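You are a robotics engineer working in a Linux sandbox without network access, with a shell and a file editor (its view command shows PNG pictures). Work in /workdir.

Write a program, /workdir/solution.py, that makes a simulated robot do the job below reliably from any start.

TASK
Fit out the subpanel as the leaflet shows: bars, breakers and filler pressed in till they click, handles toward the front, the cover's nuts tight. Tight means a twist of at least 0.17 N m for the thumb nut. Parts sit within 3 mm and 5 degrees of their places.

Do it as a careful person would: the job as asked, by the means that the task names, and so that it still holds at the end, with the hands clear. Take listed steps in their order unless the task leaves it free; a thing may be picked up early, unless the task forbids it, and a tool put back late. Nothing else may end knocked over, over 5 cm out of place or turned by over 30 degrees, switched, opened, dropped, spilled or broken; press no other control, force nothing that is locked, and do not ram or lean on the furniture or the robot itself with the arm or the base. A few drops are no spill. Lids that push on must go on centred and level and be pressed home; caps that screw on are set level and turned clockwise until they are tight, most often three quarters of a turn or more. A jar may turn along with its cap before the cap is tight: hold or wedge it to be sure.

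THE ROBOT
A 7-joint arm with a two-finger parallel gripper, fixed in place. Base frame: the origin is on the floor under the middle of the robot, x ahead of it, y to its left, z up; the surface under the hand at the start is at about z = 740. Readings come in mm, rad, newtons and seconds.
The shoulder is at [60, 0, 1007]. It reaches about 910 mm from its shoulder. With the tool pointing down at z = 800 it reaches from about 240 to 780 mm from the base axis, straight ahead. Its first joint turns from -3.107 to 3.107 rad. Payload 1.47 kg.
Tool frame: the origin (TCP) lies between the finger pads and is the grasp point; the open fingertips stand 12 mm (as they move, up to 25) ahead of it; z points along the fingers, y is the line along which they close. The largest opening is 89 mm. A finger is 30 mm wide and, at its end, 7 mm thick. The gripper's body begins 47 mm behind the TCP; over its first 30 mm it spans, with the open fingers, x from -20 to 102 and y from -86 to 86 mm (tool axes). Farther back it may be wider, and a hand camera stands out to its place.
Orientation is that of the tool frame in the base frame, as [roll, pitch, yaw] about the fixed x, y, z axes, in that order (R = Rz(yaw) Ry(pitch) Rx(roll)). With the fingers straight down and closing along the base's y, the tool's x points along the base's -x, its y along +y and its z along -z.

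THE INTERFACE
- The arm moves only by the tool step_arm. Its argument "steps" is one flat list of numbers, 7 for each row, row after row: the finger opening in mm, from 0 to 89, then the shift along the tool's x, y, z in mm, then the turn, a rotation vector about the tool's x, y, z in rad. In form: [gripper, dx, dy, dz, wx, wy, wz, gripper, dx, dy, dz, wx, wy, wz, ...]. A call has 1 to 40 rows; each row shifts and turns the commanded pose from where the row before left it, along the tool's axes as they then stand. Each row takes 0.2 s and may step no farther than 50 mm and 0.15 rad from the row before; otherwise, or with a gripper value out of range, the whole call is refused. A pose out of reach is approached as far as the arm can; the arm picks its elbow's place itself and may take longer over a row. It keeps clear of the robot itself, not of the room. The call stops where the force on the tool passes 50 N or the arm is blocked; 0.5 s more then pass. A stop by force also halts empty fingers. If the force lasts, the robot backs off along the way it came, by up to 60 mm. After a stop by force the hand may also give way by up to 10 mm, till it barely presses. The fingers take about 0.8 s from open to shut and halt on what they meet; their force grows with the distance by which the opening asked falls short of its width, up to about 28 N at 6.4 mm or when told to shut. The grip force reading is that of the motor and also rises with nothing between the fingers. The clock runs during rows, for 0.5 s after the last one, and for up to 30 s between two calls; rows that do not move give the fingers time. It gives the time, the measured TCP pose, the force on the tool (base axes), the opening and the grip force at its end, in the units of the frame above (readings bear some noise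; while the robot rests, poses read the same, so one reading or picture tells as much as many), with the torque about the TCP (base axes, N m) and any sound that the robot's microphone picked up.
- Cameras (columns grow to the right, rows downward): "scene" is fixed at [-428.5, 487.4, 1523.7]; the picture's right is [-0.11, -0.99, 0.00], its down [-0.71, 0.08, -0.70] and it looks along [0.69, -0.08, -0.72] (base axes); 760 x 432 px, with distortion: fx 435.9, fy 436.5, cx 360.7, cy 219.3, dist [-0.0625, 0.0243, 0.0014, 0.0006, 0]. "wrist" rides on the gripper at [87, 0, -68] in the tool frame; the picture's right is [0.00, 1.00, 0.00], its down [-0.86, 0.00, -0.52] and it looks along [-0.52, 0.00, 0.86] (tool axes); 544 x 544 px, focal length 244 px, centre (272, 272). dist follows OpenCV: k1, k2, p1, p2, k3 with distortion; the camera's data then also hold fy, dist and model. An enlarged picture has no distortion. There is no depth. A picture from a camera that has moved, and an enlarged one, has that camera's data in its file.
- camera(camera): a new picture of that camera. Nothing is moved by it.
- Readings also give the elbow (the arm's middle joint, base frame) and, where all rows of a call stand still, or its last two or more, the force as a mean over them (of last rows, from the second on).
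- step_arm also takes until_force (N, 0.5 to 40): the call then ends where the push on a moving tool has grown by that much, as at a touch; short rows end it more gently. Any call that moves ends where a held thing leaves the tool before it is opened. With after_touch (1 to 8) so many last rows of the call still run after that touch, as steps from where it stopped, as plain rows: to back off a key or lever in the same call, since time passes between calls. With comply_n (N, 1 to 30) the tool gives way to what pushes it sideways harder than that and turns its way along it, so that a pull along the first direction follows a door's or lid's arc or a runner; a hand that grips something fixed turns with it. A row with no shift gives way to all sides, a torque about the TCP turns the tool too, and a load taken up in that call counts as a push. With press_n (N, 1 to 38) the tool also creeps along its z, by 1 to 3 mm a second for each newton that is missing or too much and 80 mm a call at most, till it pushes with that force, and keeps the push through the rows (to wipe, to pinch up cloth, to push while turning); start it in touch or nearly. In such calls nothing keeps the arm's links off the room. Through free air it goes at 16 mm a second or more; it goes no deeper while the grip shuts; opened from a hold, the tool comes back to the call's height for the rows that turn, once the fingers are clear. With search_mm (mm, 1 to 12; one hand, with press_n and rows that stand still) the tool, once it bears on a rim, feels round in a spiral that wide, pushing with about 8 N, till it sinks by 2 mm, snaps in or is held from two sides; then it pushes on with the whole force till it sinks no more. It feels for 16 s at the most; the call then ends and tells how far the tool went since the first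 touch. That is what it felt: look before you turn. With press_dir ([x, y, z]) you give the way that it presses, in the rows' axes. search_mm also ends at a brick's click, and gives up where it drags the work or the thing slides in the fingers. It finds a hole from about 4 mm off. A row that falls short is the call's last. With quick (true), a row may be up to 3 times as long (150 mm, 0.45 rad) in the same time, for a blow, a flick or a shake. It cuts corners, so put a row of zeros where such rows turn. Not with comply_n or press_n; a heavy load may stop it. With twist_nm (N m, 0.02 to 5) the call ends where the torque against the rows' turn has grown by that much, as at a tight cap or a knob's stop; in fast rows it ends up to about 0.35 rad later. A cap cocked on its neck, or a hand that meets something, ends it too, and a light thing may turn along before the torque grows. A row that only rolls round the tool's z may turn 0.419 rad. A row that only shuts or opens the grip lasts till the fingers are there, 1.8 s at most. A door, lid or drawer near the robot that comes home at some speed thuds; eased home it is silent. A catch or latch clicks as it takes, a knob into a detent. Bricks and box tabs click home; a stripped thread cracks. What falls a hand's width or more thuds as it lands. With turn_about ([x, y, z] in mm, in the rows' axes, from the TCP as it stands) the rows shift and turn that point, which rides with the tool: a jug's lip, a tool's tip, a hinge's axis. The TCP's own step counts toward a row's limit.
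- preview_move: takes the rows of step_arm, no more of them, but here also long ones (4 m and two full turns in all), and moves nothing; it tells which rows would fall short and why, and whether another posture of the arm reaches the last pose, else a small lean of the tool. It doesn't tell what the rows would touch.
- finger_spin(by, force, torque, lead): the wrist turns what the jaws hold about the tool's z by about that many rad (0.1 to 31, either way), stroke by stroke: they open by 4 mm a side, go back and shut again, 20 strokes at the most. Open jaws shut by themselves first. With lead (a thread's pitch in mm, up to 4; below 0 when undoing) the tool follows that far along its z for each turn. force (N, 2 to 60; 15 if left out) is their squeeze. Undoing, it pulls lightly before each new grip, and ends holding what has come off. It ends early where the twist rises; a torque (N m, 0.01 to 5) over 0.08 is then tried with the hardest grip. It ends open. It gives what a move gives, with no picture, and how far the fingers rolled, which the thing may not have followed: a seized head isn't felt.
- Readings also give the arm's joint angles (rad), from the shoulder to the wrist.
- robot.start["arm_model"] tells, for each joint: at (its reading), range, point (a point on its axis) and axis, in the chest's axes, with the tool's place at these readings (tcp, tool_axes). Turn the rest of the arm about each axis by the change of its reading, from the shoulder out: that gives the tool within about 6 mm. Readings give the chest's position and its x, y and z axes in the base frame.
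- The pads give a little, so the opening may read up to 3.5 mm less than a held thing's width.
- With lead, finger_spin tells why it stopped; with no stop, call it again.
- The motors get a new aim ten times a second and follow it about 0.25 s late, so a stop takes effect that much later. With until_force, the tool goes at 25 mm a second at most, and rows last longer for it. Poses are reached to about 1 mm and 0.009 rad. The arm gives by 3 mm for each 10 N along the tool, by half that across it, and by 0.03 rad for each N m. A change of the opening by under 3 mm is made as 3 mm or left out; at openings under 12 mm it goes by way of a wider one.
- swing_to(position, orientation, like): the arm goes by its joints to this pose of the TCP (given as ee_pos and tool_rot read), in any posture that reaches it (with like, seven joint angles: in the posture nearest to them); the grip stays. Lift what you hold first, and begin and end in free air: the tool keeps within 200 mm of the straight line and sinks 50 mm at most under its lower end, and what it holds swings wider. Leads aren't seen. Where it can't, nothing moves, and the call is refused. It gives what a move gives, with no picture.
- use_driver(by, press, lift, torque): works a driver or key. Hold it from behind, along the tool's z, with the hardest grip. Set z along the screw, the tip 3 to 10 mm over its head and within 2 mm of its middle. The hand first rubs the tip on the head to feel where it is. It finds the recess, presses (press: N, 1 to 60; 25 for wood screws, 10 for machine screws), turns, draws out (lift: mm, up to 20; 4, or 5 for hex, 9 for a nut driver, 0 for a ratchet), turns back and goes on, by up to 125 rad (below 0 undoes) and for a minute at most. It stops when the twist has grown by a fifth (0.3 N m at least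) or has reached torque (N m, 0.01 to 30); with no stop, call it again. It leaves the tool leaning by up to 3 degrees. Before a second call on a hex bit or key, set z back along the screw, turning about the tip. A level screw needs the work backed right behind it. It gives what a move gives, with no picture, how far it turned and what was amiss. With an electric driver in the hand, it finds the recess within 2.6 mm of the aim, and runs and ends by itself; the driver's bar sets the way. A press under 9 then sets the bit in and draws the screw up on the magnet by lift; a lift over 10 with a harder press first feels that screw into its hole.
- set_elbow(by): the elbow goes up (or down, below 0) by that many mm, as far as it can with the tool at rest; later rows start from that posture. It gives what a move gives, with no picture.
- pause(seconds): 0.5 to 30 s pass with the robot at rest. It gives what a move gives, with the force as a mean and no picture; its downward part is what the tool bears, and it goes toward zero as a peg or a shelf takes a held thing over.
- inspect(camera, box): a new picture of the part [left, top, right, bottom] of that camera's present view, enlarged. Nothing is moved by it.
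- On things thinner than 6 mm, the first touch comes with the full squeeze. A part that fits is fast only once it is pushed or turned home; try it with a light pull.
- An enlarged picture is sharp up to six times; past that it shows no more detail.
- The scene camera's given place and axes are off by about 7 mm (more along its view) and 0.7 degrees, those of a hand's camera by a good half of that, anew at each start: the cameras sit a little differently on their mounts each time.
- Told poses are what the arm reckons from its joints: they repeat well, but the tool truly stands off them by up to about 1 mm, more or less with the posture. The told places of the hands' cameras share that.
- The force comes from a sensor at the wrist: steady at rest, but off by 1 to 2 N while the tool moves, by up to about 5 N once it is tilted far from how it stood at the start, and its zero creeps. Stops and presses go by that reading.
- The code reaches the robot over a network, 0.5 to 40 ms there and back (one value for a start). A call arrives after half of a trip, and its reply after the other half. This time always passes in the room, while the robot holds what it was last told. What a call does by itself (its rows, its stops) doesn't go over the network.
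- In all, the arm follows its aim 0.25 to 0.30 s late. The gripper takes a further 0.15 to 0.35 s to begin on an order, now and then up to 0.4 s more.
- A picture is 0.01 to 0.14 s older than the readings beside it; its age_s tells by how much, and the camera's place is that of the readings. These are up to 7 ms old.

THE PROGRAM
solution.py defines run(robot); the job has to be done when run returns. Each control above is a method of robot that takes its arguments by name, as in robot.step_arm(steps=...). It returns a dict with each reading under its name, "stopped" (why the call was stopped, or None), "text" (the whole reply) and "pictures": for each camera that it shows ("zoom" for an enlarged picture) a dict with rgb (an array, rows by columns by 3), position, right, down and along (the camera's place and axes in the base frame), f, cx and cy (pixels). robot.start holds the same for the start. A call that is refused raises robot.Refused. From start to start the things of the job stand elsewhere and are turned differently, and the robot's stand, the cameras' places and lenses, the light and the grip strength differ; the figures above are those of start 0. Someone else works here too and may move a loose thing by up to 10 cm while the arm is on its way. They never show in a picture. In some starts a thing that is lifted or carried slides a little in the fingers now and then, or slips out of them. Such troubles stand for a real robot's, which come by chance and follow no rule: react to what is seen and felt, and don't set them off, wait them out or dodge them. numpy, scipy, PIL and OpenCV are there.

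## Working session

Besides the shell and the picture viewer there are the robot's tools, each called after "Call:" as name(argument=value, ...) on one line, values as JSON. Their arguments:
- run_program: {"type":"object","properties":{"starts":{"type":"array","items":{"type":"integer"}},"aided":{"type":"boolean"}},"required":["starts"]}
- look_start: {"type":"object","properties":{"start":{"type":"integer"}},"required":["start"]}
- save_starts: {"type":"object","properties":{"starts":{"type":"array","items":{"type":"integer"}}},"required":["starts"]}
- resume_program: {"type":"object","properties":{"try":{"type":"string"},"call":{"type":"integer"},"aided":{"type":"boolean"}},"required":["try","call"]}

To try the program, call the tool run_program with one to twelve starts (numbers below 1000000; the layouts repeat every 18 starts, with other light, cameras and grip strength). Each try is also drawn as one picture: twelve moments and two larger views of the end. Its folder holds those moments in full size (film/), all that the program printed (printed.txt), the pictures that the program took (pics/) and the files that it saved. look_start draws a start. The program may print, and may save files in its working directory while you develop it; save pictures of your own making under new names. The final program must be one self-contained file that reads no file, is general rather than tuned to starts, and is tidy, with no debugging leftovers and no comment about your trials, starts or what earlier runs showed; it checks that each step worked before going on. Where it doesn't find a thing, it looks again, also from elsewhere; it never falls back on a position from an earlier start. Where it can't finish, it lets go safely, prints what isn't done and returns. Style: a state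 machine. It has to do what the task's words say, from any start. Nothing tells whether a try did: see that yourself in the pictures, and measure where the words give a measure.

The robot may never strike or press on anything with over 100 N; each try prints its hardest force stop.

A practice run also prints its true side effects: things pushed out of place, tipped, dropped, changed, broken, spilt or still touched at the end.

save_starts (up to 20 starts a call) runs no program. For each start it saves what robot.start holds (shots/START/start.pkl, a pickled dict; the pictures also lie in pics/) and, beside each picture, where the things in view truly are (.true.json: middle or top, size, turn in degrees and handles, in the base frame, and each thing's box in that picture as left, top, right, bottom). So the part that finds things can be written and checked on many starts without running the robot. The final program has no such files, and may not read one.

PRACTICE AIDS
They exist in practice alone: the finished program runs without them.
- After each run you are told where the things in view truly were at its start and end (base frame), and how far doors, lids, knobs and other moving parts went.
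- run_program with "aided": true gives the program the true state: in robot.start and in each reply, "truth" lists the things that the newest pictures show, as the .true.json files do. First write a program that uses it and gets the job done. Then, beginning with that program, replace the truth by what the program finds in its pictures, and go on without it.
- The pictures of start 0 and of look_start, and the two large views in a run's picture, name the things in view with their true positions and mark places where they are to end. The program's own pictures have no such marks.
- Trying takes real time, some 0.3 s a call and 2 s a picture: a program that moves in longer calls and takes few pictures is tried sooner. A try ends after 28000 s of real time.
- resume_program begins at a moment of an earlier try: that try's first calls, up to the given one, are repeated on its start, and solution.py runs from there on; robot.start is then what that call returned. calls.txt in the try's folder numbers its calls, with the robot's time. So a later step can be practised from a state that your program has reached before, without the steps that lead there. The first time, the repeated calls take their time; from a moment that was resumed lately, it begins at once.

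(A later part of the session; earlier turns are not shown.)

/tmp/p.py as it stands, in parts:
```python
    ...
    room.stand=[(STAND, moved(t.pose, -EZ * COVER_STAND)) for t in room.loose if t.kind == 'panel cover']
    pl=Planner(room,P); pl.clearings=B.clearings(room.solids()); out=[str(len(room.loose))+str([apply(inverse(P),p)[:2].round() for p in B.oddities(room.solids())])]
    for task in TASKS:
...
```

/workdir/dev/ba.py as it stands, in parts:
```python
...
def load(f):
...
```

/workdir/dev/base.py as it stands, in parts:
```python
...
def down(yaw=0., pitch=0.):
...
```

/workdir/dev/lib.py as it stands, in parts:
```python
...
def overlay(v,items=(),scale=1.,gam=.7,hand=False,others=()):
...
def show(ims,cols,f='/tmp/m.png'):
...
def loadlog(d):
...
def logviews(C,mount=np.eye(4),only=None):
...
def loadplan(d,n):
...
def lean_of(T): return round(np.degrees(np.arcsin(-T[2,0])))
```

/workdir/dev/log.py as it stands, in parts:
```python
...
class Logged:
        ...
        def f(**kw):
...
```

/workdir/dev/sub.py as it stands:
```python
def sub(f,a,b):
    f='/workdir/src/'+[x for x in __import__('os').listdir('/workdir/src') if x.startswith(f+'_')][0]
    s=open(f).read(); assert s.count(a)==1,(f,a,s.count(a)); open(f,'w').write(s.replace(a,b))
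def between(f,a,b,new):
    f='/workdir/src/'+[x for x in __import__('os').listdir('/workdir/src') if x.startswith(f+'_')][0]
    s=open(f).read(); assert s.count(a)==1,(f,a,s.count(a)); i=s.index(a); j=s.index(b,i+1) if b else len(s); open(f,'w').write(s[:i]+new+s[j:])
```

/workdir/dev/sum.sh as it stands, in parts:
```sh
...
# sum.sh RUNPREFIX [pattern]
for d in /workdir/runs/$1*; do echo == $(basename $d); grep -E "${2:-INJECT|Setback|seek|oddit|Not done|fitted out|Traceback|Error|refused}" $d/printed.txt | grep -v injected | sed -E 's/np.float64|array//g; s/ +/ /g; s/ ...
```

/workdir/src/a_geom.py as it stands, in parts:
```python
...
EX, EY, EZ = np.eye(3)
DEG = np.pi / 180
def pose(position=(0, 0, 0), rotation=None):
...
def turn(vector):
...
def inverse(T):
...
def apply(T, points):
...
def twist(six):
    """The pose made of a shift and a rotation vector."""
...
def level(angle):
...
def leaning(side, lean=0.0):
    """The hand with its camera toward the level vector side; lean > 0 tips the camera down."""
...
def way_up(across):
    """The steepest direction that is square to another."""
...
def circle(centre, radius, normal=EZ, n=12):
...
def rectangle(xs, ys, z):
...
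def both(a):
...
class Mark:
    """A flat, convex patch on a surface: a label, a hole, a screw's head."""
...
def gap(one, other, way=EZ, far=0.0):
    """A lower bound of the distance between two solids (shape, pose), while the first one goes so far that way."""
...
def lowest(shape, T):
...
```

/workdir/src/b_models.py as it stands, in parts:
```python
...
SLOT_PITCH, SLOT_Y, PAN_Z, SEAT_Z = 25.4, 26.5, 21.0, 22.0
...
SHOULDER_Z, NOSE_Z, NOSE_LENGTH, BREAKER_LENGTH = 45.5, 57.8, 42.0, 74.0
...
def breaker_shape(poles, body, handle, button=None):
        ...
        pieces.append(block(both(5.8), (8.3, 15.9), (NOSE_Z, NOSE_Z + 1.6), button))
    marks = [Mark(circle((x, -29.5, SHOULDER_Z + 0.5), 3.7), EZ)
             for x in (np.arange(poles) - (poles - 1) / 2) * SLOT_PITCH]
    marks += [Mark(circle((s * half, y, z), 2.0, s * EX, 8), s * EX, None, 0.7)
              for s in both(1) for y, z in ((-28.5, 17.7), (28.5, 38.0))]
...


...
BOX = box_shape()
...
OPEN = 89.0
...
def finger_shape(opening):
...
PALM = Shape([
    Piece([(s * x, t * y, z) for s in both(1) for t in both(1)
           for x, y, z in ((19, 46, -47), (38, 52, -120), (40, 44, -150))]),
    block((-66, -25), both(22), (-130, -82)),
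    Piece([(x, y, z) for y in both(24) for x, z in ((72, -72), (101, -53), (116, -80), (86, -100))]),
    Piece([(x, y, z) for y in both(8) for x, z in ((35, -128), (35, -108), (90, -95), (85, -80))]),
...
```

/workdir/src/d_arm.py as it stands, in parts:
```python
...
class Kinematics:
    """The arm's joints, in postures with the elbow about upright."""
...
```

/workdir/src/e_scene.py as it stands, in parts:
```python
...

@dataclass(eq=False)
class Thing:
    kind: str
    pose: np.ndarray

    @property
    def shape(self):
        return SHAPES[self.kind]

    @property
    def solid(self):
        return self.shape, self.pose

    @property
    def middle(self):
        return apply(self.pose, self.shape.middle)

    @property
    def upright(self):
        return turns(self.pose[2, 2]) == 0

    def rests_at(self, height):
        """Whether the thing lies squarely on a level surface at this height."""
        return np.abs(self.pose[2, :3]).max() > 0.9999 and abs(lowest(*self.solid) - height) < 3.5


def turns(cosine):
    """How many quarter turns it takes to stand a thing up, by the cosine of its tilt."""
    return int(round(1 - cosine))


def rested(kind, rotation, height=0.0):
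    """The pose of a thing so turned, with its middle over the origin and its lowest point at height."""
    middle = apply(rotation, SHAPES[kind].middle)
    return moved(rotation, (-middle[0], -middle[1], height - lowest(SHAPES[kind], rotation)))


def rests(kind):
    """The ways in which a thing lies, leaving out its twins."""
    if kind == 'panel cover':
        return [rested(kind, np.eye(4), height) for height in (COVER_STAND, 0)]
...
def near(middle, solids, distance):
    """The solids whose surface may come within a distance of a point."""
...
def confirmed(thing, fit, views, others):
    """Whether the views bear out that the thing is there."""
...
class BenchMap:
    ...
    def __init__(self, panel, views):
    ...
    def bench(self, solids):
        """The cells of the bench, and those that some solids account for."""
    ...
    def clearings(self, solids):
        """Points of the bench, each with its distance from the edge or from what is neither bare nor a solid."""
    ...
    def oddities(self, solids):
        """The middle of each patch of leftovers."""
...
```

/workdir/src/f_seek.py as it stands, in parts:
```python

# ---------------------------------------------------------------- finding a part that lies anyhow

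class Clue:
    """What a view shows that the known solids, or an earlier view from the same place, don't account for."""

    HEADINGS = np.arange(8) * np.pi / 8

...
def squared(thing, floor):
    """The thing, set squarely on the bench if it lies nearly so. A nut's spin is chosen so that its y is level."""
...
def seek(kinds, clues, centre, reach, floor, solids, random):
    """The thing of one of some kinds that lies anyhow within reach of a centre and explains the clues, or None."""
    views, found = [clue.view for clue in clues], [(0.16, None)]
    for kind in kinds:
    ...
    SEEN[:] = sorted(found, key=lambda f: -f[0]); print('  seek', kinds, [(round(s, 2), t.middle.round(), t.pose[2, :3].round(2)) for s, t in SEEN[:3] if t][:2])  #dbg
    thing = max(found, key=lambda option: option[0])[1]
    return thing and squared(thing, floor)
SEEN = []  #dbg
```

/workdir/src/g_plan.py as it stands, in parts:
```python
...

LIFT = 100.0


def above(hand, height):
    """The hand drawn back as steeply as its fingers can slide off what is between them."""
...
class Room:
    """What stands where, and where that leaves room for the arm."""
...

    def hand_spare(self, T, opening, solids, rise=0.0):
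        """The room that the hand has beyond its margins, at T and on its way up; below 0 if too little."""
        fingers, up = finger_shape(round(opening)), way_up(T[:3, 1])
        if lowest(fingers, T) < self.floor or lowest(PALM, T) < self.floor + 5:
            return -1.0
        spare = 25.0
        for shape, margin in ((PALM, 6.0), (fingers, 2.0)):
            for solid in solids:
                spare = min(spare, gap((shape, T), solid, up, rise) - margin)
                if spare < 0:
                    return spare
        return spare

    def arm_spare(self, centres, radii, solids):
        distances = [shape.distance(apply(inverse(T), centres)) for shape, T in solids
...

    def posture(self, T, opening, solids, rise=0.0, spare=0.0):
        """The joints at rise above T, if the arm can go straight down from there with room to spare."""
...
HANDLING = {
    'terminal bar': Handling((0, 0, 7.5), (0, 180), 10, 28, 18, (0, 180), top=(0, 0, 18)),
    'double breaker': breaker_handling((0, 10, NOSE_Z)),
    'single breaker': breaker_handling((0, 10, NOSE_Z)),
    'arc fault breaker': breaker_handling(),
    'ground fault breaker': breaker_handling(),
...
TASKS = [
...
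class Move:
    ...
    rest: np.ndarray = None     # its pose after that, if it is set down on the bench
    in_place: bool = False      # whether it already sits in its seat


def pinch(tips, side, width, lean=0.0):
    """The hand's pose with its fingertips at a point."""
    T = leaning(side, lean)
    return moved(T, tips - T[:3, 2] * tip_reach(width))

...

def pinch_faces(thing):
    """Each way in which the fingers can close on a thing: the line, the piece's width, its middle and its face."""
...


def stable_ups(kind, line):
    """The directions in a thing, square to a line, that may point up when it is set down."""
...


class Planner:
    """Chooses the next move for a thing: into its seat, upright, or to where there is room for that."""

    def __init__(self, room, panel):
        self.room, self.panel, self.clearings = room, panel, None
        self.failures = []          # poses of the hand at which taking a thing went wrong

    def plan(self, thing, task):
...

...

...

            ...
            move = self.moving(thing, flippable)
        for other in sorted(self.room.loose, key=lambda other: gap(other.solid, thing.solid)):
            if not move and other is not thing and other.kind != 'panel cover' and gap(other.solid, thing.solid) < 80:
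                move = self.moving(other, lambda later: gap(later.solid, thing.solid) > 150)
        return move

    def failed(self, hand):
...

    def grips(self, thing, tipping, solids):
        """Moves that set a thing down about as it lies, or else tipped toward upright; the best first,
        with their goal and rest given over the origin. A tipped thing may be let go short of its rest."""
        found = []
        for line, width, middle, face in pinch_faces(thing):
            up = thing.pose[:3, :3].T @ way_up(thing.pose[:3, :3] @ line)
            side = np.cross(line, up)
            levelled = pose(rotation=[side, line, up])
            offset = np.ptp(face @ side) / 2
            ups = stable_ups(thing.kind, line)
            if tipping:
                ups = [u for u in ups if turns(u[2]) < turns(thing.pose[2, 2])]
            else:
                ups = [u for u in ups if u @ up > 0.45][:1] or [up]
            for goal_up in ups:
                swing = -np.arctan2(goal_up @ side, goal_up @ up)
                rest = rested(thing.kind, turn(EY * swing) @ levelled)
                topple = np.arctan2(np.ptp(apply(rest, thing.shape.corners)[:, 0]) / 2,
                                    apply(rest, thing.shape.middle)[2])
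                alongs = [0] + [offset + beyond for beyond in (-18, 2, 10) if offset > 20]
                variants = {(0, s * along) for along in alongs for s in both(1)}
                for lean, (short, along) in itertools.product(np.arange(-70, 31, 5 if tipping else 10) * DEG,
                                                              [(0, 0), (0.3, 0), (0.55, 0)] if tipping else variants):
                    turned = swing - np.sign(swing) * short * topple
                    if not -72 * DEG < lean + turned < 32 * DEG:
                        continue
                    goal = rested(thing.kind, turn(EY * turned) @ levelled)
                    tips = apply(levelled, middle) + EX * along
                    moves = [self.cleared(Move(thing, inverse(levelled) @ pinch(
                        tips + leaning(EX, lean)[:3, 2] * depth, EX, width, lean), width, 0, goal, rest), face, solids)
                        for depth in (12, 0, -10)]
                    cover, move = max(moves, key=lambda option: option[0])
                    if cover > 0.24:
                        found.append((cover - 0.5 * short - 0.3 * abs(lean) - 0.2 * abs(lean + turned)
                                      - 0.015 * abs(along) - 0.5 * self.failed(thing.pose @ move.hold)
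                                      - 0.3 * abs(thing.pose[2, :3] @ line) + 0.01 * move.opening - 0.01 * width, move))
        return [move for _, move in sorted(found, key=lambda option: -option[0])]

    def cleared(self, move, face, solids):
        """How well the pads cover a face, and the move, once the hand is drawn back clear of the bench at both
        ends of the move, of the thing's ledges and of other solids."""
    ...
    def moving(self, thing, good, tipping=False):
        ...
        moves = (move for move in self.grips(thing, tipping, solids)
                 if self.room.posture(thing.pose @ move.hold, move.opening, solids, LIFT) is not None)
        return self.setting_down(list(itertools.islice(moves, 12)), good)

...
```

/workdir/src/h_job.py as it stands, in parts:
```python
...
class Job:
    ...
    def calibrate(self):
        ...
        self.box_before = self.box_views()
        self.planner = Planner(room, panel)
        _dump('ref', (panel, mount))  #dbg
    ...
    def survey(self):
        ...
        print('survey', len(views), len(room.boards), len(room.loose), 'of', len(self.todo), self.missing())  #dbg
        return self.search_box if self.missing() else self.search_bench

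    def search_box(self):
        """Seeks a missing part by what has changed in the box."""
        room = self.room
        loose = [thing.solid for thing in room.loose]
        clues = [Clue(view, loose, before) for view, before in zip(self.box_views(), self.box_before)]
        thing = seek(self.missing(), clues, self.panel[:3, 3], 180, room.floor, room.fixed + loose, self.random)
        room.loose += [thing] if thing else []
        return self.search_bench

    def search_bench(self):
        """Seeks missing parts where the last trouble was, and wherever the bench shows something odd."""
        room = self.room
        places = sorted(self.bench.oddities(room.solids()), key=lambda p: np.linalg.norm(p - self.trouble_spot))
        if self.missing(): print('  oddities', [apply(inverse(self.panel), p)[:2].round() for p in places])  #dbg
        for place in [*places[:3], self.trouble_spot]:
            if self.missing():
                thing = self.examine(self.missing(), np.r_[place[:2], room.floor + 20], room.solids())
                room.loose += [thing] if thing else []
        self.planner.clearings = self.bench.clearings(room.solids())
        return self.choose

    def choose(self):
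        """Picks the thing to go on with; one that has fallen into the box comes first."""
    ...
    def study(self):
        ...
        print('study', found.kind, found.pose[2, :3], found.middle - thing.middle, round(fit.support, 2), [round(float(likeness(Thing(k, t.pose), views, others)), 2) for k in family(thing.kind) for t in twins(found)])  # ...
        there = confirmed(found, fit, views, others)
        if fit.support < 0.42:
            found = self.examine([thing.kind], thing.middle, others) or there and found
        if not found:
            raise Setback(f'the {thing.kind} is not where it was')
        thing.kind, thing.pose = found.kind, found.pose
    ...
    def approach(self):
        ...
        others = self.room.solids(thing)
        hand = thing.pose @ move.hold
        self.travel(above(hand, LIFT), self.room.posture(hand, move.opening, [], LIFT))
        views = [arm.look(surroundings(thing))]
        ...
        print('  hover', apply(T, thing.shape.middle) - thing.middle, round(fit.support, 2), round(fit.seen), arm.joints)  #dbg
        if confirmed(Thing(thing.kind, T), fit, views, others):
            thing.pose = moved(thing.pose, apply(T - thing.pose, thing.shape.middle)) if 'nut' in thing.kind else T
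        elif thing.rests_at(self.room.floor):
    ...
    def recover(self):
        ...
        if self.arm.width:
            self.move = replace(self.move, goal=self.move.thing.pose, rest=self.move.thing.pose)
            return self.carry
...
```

View /tmp/m.png

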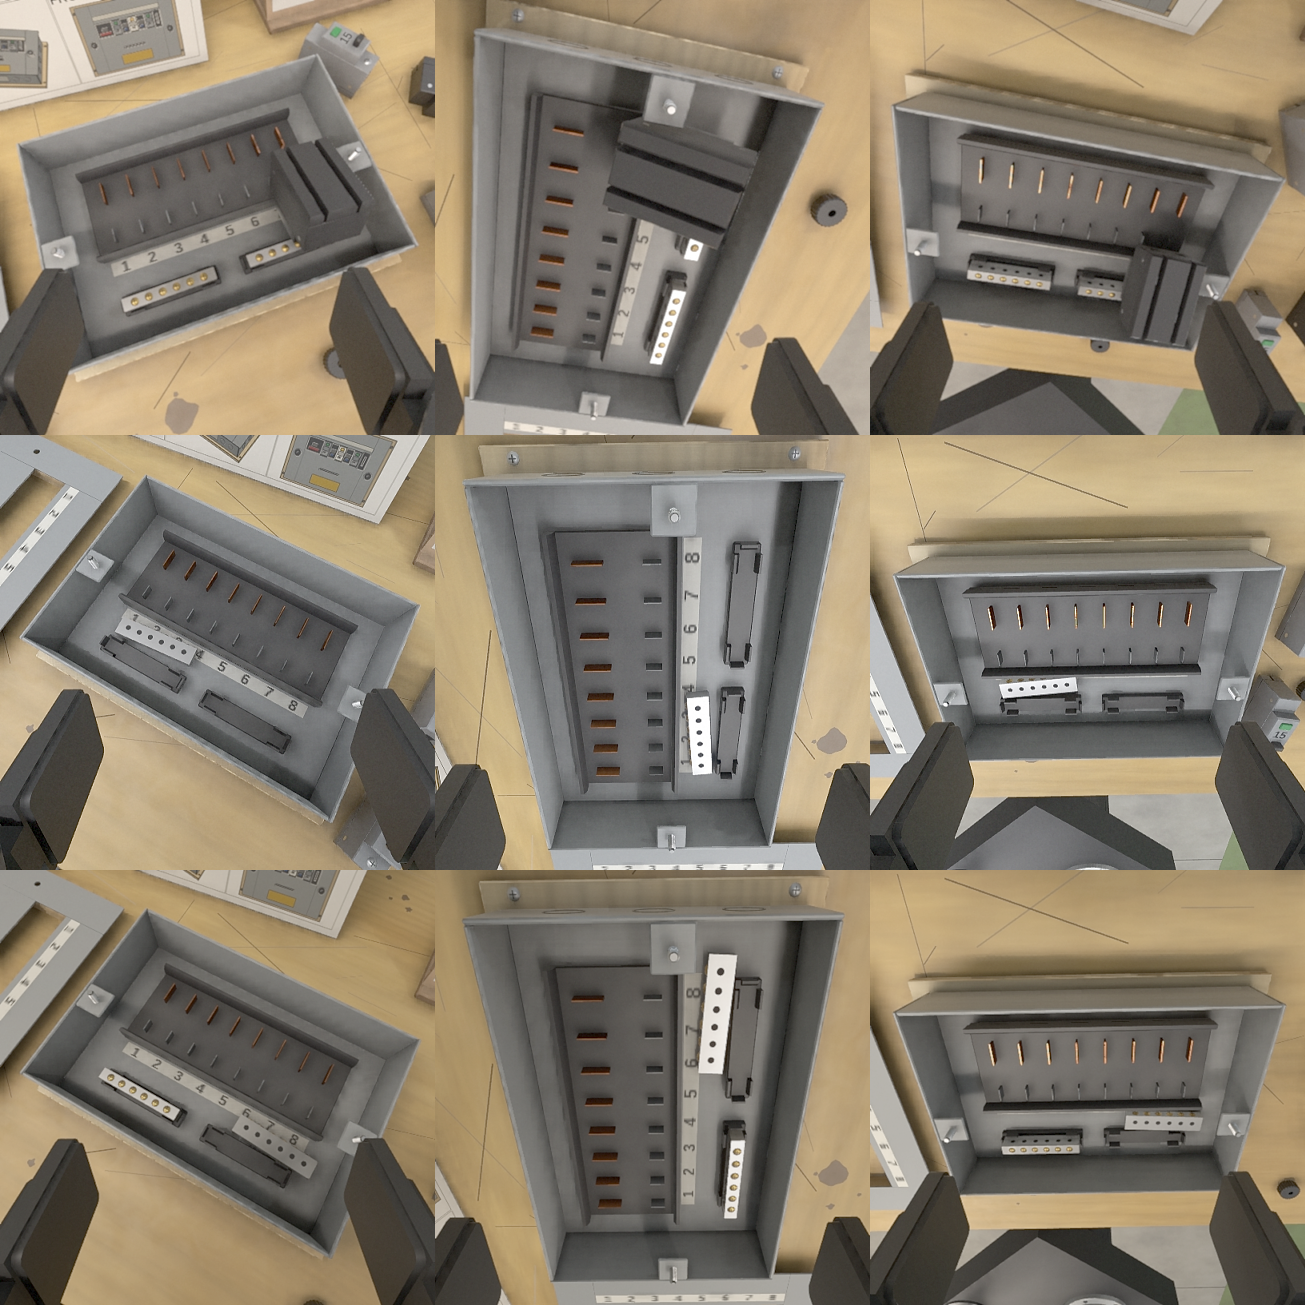

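```bash
cd /workdir; cat > /tmp/e.py <<'EOF'
exec(open('/workdir/dev/sub.py').read())
sub('b','''    marks = [Mark(circle((x, -29.5, SHOULDER_Z + 0.5), 3.7), EZ)
             for x in (np.arange(poles) - (poles - 1) / 2) * SLOT_PITCH]
''','''    xs = (np.arange(poles) - (poles - 1) / 2) * SLOT_PITCH
    marks = [Mark(circle((x, -29.5, SHOULDER_Z + 0.5), 3.7), EZ) for x in xs]
    marks += [Mark(rectangle((x - 2, x + 2), both(end - 1.5), -0.1), -EZ) for x in xs]
''')
between('g','    def hand_spare(self','    def arm_spare','''    def hand_spare(self, T, opening, solids, rise=0.0):
        """The room that the hand has beyond its margins, at T and on its way up; below 0 if too little."""
        fingers, up = finger_shape(round(opening)), way_up(T[:3, 1])
        spare = min(lowest(fingers, T) - self.floor, lowest(PALM, T) - self.floor - 5)
        spare = 25.0 if spare >= 0 else spare - 2
        for (shape, margin), solid in itertools.product(((PALM, 6.0), (fingers, 2.0)), solids):
            if spare > -8:
                spare = min(spare, gap((shape, T), solid, up, rise) - margin)
        return spare

''')
sub('g','''    in_place: bool = False      # whether it already sits in its seat
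''','''    in_place: bool = False      # whether it already sits in its seat
    skew: tuple = (0,) * 6      # how far off the hold the hand goes in; shutting the fingers brings the thing in line

    @property
    def hand(self):
        return self.thing.pose @ self.hold @ twist(self.skew)
''')
between('g','    def grips(self','    def cleared(self','''    def grips(self, thing, tipping, solids):
        """Moves that set a thing down about as it lies, or else tipped toward upright; the best first,
        with their goal and rest given over the origin. A tipped thing may be let go short of its rest."""
        found = []
        for grip in pinches(thing, tipping):
            offset = np.ptp(apply(grip.levelled, grip.face)[:, 0]) / 2
            alongs = [0] + [s * (offset + beyond) for beyond in (-18, 2, 10) for s in both(1) if offset > 20]
            variants = [(0, 0), (0.3, 0), (0.55, 0)] if tipping else [(0, along) for along in alongs]
            for lean, (short, along) in itertools.product(np.arange(-70, 31, 5 if tipping else 10) * DEG, variants):
                if LEANS[0] < lean + grip.turned(short) < LEANS[1]:
                    cover, move = max((self.cleared(grip.move(lean, along, depth, short), grip.face, solids)
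                                       for depth in (12, 0, -10)), key=lambda option: option[0])
                    if cover > 0.24:
                        cost = (0.5 * short + 0.3 * abs(lean) + 0.2 * abs(lean + grip.turned(short))
                                + 0.015 * abs(along) + 0.3 * abs(move.hand[2, 1]) + 0.5 * self.failed(move.hand))
                        found.append((cover + 0.01 * (move.opening - move.width) - cost, move))
        return [move for _, move in sorted(found, key=lambda option: -option[0])]

    def tight_grips(self, thing):
        """Like grips, for a thing in a tight place: random grips are jiggled till they fit as well as can be."""
        solids = near(thing.middle, self.room.solids(thing), 220)

        def rated(grip, x):
            lean, along, depth, slack, aside, roll, yaw = x
            move = grip.move(lean, along, depth)
            move.opening = round(min(OPEN, grip.width + np.clip(slack, 4, 16)))
            aside = np.clip(aside, *both((move.opening - grip.width - 3) / 2))
            move.skew = (0, aside, 0, np.clip(roll, -0.15, 0.15), 0, np.clip(yaw, -0.15, 0.15))
            cover, fingers = pad_cover(move.hold, grip.width, grip.face), finger_shape(round(grip.width) + 4)
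            if cover < 0.2 or not LEANS[0] < lean + grip.swing < LEANS[1]:
                return -99, -99, move, grip, x
            itself = (thing.shape, np.eye(4))
            spare = min(self.room.hand_spare(move.hand, move.opening, solids, LIFT),
                        4 * (gap((fingers, move.hold), itself, grip.levelled[2, :3], LIFT) - 1.5),
                        gap((PALM, move.hold), itself) - 5, lowest(fingers, move.goal @ move.hold) - 1,
                        gap((finger_shape(move.opening), move.hand), thing.solid, way_up(move.hand[:3, 1]), LIFT) - 2.3)
            merit = min(spare, 1) + 5 * min(cover, 0.6) - abs(lean) - 4 * np.hypot(*move.skew[3::2])
            return merit - 2 * self.failed(move.hand), spare, move, grip, x

        spread = np.array([0.4, 16, 8, 4, 1.5, 0.05, 0.05])
        options = [rated(grip, self.random.normal((0, 0, 0, 9, 0, 0, 0), spread))
                   for grip in pinches(thing, False) for _ in range(200)]
        for keep, step in ((24, 0.35), (10, 0.2), (5, 0.08)):
            options = sorted(options, key=lambda option: -option[0])[:keep]
            for i, _ in itertools.product(range(len(options)), range(1200 // keep)):
                change = self.random.normal(0, spread * step) * (self.random.random(7) < 0.5)
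                options[i] = max(options[i], rated(options[i][3], options[i][4] + change), key=lambda o: o[0])
        TIGHT[:] = sorted(options, key=lambda option: -option[0])  #dbg
        return [move for _, spare, move, *_ in sorted(options, key=lambda option: -option[0])
                if spare > -1.8 and self.room.posture(move.hand, move.opening, solids, LIFT, -1.8) is not None]

''')
between('g','def pinch_faces','def stable_ups','')
sub('g','''class Planner:''','''@dataclass
class Pinch:
    """A way in which the fingers can close on a thing, and the rest in which they may set it down."""
    thing: Thing
    face: np.ndarray
    width: float
    middle: np.ndarray
    levelled: np.ndarray        # turns the thing so that the fingers close along y and can come straight down
    swing: float                # the turn about y from there to the rest

    @cached_property
    def rest(self):
        return rested(self.thing.kind, turn(EY * self.swing) @ self.levelled)

    def turned(self, short):
        """The swing, less a share of the angle from which the thing still topples into its rest."""
        shape = self.thing.shape
        topple = np.arctan2(np.ptp(apply(self.rest, shape.corners)[:, 0]) / 2, apply(self.rest, shape.middle)[2])
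        return self.swing - np.sign(self.swing) * short * topple

    def move(self, lean, along, depth, short=0.0):
        tips = apply(self.levelled, self.middle) + EX * along + leaning(EX, lean)[:3, 2] * depth
        goal = rested(self.thing.kind, turn(EY * self.turned(short)) @ self.levelled) if short else self.rest
        return Move(self.thing, inverse(self.levelled) @ pinch(tips, EX, self.width, lean), self.width, OPEN,
                    goal, self.rest)


def pinches(thing, tipping):
    """The pinches that set a thing down about as it lies, or else tipped toward upright."""
    lines = [s * axis for axis in np.eye(3) for s in both(1)]
    if thing.kind == 'thumb nut':
        lines = [level(angle) for angle in np.arange(16) * np.pi / 8] + [EZ, -EZ]
    for line, i in itertools.product(lines, HANDLING[thing.kind].pieces):
        corners = thing.shape.pieces[i].corners
        depths = corners @ line
        if abs(thing.pose[2, :3] @ line) > 0.75 or np.ptp(depths) > OPEN - 8:
            continue
        face = corners[depths > depths.max() - 1.6]
        middle = (face.min(0) + face.max(0)) / 2
        middle += line * (depths.max() - np.ptp(depths) / 2 - middle @ line)
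        up = thing.pose[:3, :3].T @ way_up(thing.pose[:3, :3] @ line)
        side, ups = np.cross(line, up), stable_ups(thing.kind, line)
        if tipping:
            ups = [u for u in ups if turns(u[2]) < turns(thing.pose[2, 2])]
        else:
            ups = [u for u in ups if u @ up > 0.45][:1] or [up]
        for u in ups:
            yield Pinch(thing, face, np.ptp(depths), middle, pose(rotation=[side, line, up]),
                        -np.arctan2(u @ side, u @ up))


TIGHT = []  #dbg
class Planner:''')
sub('g','''    def __init__(self, room, panel):
        self.room, self.panel, self.clearings = room, panel, None
''','''    def __init__(self, room, panel, random):
        self.room, self.panel, self.random, self.clearings = room, panel, random, None
''')
sub('g','LIFT = 100.0\n','LIFT = 100.0\nLEANS = (-72 * DEG, 32 * DEG)\n')
sub('g','''        for other in sorted(self.room.loose''','''        if not move and astray:
            move = self.setting_down(self.tight_grips(thing), fits)
        if lowest(*thing.solid) > self.room.floor + 10:
            return move
        for other in sorted(self.room.loose''')
sub('g','''                move = self.moving(other, lambda later: gap(later.solid, thing.solid) > 150)
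        return move
''','''                move = self.moving(other, lambda later: gap(later.solid, thing.solid) > 150)
        return move or self.setting_down(self.tight_grips(thing), lambda later: True)
''')
sub('g','''                 if self.room.posture(thing.pose @ move.hold, move.opening, solids, LIFT) is not None)
        return self.setting_down(list''','''                 if self.room.posture(move.hand, move.opening, solids, LIFT) is not None)
        return self.setting_down(list''')
sub('h','Planner(room, panel)','Planner(room, panel, self.random)')
sub('h','''        hand = thing.pose @ move.hold
        self.travel(above(hand, LIFT), self.room.posture(hand, move.opening, [], LIFT))''','''        self.travel(above(move.hand, LIFT), self.room.posture(move.hand, move.opening, [], LIFT))''')
sub('h','''        hand = thing.pose @ move.hold
        self.planner.failures''','''        hand = move.hand
        self.planner.failures''')
sub('h','''        if confirmed(Thing(thing.kind, T), fit, views, others):
''','''        if any(move.skew):
            return self.take
        if confirmed(Thing(thing.kind, T), fit, views, others):
''')
sub('h',"self.move = replace(self.move, goal=self.move.thing.pose, rest=self.move.thing.pose)","T = self.move.hand @ inverse(self.move.hold)\n            self.move = replace(self.move, goal=T, rest=T)")
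# ---- seeking
sub('f','''explains the clues, or None."""
    views, found = [clue.view for clue in clues], [(0.16, None)]''','''explains the clues best:
    a score, and the thing or None."""
    views, found = [clue.view for clue in clues], [(0.0, None)]''')
sub('f','''    thing = max(found, key=lambda option: option[0])[1]
    return thing and squared(thing, floor)''','''    score, thing = max(found, key=lambda option: option[0])
    return score, thing and squared(thing, floor)''')
sub('f','''lies anyhow

class Clue:''','''lies anyhow

SURE, LIKELY = 0.18, 0.08   # scores of a thing that is sought


class Clue:''')
between('h','''        return self.search_box if self.missing()''','    def choose(self)','''        return self.search

    def search(self):
        """Seeks a missing part by what has changed in the box, then wherever the bench shows something odd."""
        room, kinds = self.room, self.missing()
        self.planner.clearings = self.bench.clearings(room.solids())
        if not kinds:
            return self.choose
        loose = [thing.solid for thing in room.loose]
        clues = [Clue(view, loose, before) for view, before in zip(self.box_views(), self.box_before)]
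        score, thing = seek(kinds, clues, self.panel[:3, 3], 180, room.floor, room.fixed + loose, self.random)
        places = sorted(self.bench.oddities(room.solids()), key=lambda p: np.linalg.norm(p - self.trouble_spot))
        if score < SURE: print('  oddities', [apply(inverse(self.panel), p)[:2].round() for p in places])  #dbg
        for place in [*places[:2], self.trouble_spot, *places[2:4]]:
            if score < SURE:
                found = self.examine(kinds, np.r_[place[:2], room.floor + 20], room.solids())
                score, thing = max((score, thing), found, key=lambda option: option[0])
        if score < LIKELY:
            return self.choose
        room.loose.append(thing)
        return self.search

''')
sub('h','''        there = confirmed(found, fit, views, others)
        if fit.support < 0.42:
            found = self.examine([thing.kind], thing.middle, others) or there and found
        if not found:
            raise''','''        score, closer = self.examine([thing.kind], thing.middle, others) if fit.support < 0.42 else (0, None)
        if score > SURE:
            found = closer
        elif not confirmed(found, fit, views, others):
            raise''')
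EOF
python /tmp/e.py; sed -i 's/pl=Planner(room,s\[.panel.\])/pl=Planner(room,s["panel"],np.random.default_rng(0))/' dev/lib.py; sed -i 's/Planner(room,P)/Planner(room,P,np.random.default_rng(0))/' /tmp/p.py
cat > /tmp/t.py <<'EOF'
exec(open('/workdir/dev/lib.py').read())
def desc(m):
    if not m: return None
    return f"w{m.width:.0f}/{m.opening:.0f} lean {lean_of(m.hand)}->{lean_of(m.goal@m.hold)} skew {np.round(m.skew,2)[[1,3,5]]} up {m.rest[2,:3].round(1)}"
def test(pl,th,task):
    t=time.time(); TIGHT[:]=[]; m=pl.plan(th,task)
    print(th.kind,apply(inverse(pl.panel),th.middle).round(),th.pose[2,:3].round(2),'->',desc(m),[(round(o[0],1),round(o[1],1),round(o[2].width),round(pad_cover(o[2].hold,o[3].width,o[3].face),2)) for o in TIGHT[:2]],round(time.time()-t),'s',flush=True)
if __name__=='__main__':
  if sys.argv[1]=='a':
    for d,n in (('019_start3',413),('019_start5',533)): test(*loadplan(d,n))
    d='019_start2'; C=loadlog(d); P,M=pickle.load(open(glob.glob(f'runs/{d}/ref*.pkl')[0],'rb'))
    n=max(int(l[1:].split(']')[0]) for l in open(f'runs/{d}/printed.txt') if 'Done:' in l)
    clues=[Clue(v,[],u) for u,v in zip(logviews(C,M,range(n-12,n+1))[-4:],logviews(C,M,range(1308,1321))[-4:])]
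    pl,_,task=loadplan(d,max(int(f.split('plan')[1][:-4]) for f in glob.glob(f'runs/{d}/plan*')))
    sc,th=seek(['double breaker'],clues,P[:3,3],180,P[2,3],pl.room.fixed,np.random.default_rng(0)); pl.room.loose=[t for t in pl.room.loose if t.kind!=th.kind]+[th]
    test(pl,th,task); show([overlay(c.view,[th.solid],.9,.6) for c in clues[1:3]],2)
  else:
   for d in ('017_start1','017_start9'):
    C=loadlog(d); P,M,D=pickle.load(open(f'runs/{d}/drops.pkl','rb')); room=Room(Kinematics(C[0][2])); room.floor=P[2,3]; room.fixed=[(BOX,P)]
    pl=Planner(room,P,np.random.default_rng(0)); pl.clearings=(apply(P,[(400,-100,0),(450,0,0),(300,-150,0)]),np.ones(3)*100)
    for kind,a,b in D[:-1]:
        A,B=[logviews(C,M,range(x[0]+1,x[1]+1))[-4:] for x in (a,b)]
        print=lambda *a,**k:None
        sc,th=seek([kind],[Clue(v,[],u) for u,v in zip(A,B)],P[:3,3],180,P[2,3],[(BOX,P)],np.random.default_rng(0)); room.loose=[th]
        del print
        test(pl,th,[t for t in TASKS if t.kind==kind][0])
EOF
(python /tmp/t.py a > /tmp/o1 2>&1 & python /tmp/t.py b > /tmp/o2 2>&1; wait); cat /tmp/o1 /tmp/o2 | sed 's/np.float64//g' | cut -c1-200
```

```text
terminal bar [-55. -35.  20.] [-0.   -1.   -0.09] -> w80/89 lean -4->-9 skew [0.96 0.   0.09] up [ 0. -1.  0.] [((3.2), (0.7), 80, (0.61)), ((3.2), (0.6), 80, (0.63))] 7 s
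terminal bar [ 74. -40.  20.] [-0.   -1.   -0.02] -> w80/89 lean -3->-4 skew [ 0.66 -0.08 -0.  ] up [ 0. -1.  0.] [((3.0), (0.3), 80, (0.6)), ((2.8), (0.2), 80, (0.59))] 6 s
  seek ['double breaker'] [((0.2), array([375., 330., 797.]), array([ 0.03, -0.37, -0.93])), ((0.2), array([375., 330., 797.]), array([ 0.03, -0.37, -0.93]))]
double breaker [ 82. -32.  56.] [ 0.03 -0.37 -0.93] -> w50/64 lean -45->23 skew [0 0 0] up [ 0. -1. -0.] [] 5 s
ground fault breaker [36. -1. 45.] [ 0.99 -0.02  0.14] -> w74/88 lean 20->-62 skew [0 0 0] up [ 0. -0.  1.] [] 1 s
double breaker [46. 63. 79.] [ 0.01 -0.9   0.44] -> w50/64 lean 15->-49 skew [0 0 0] up [0. 0. 1.] [] 1 s
single breaker [57. 50. 49.] [-0.26 -0.01  0.97] -> w25/39 lean 0->0 skew [0 0 0] up [-0.  0.  1.] [] 2 s
filler plate [-49. -45.  61.] [-0.    0.22  0.98] -> w24/38 lean -10->3 skew [0 0 0] up [0. 0. 1.] [] 1 s
terminal bar [ -3. -51.  30.] [ 0.26 -0.96 -0.1 ] -> w18/32 lean 20->5 skew [0 0 0] up [ 0. -1.  0.] [] 1 s
single breaker [ 22. -57.  45.] [ 0.97 -0.14  0.2 ] -> w74/88 lean 15->-63 skew [0 0 0] up [0. 0. 1.] [] 0 s
arc fault breaker [104.  31.  43.] [ 0.73 -0.27 -0.63] -> w25/39 lean -3->-72 skew [0 0 0] up [ 0. -1. -0.] [] 5 s
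arc fault breaker [28. 42. 45.] [-1.   -0.04  0.03] -> w74/88 lean 15->-62 skew [0 0 0] up [ 0. -0.  1.] [] 0 s
thumb nut [ 39. -78.  28.] [ 1.   -0.    0.04] -> w24/40 lean 6->4 skew [-3.    0.01  0.07] up [ 1. -0.  0.] [((1.6), (-1.0), 24, (0.6)), ((1.4), (-0.2), 24, (0.46))] 5 s
single breaker [-94.  35.  42.] [0.91 0.4  0.09] -> w46/60 lean 20->-4 skew [0 0 0] up [1. 0. 0.] [] 2 s
filler plate [-25.  36.  35.] [ 0.15 -0.09  0.98] -> w24/38 lean 0->-5 skew [0 0 0] up [ 0. -0.  1.] [] 1 s
ground fault breaker [-48.  33.  66.] [ 0.51 -0.62 -0.59] -> w25/39 lean -13->-58 skew [0 0 0] up [-0. -1. -0.] [] 4 s
double breaker [ 16. -42.  51.] [-0.95 -0.12 -0.3 ] -> w74/88 lean 20->-67 skew [0 0 0] up [0. 0. 1.] [] 0 s
terminal bar [76.  1. 36.] [-0.    1.   -0.03] -> w80/89 lean 10->-66 skew [0 0 0] up [ 0. -0.  1.] [] 0 s
thumb nut [-3.  9. 34.] [ 0.55 -0.   -0.83] -> w24/31 lean -1->-59 skew [-0.48  0.01 -0.  ] up [0.9 0.4 0. ] [((3.1), (0.2), 24, (0.6)), ((3.0), (0.2), 24, (0.61))] 6 s
single breaker [87. -3. 65.] [-0.93 -0.22  0.28] -> w74/88 lean 10->-63 skew [0 0 0] up [-0. -0.  1.] [] 1 s
```

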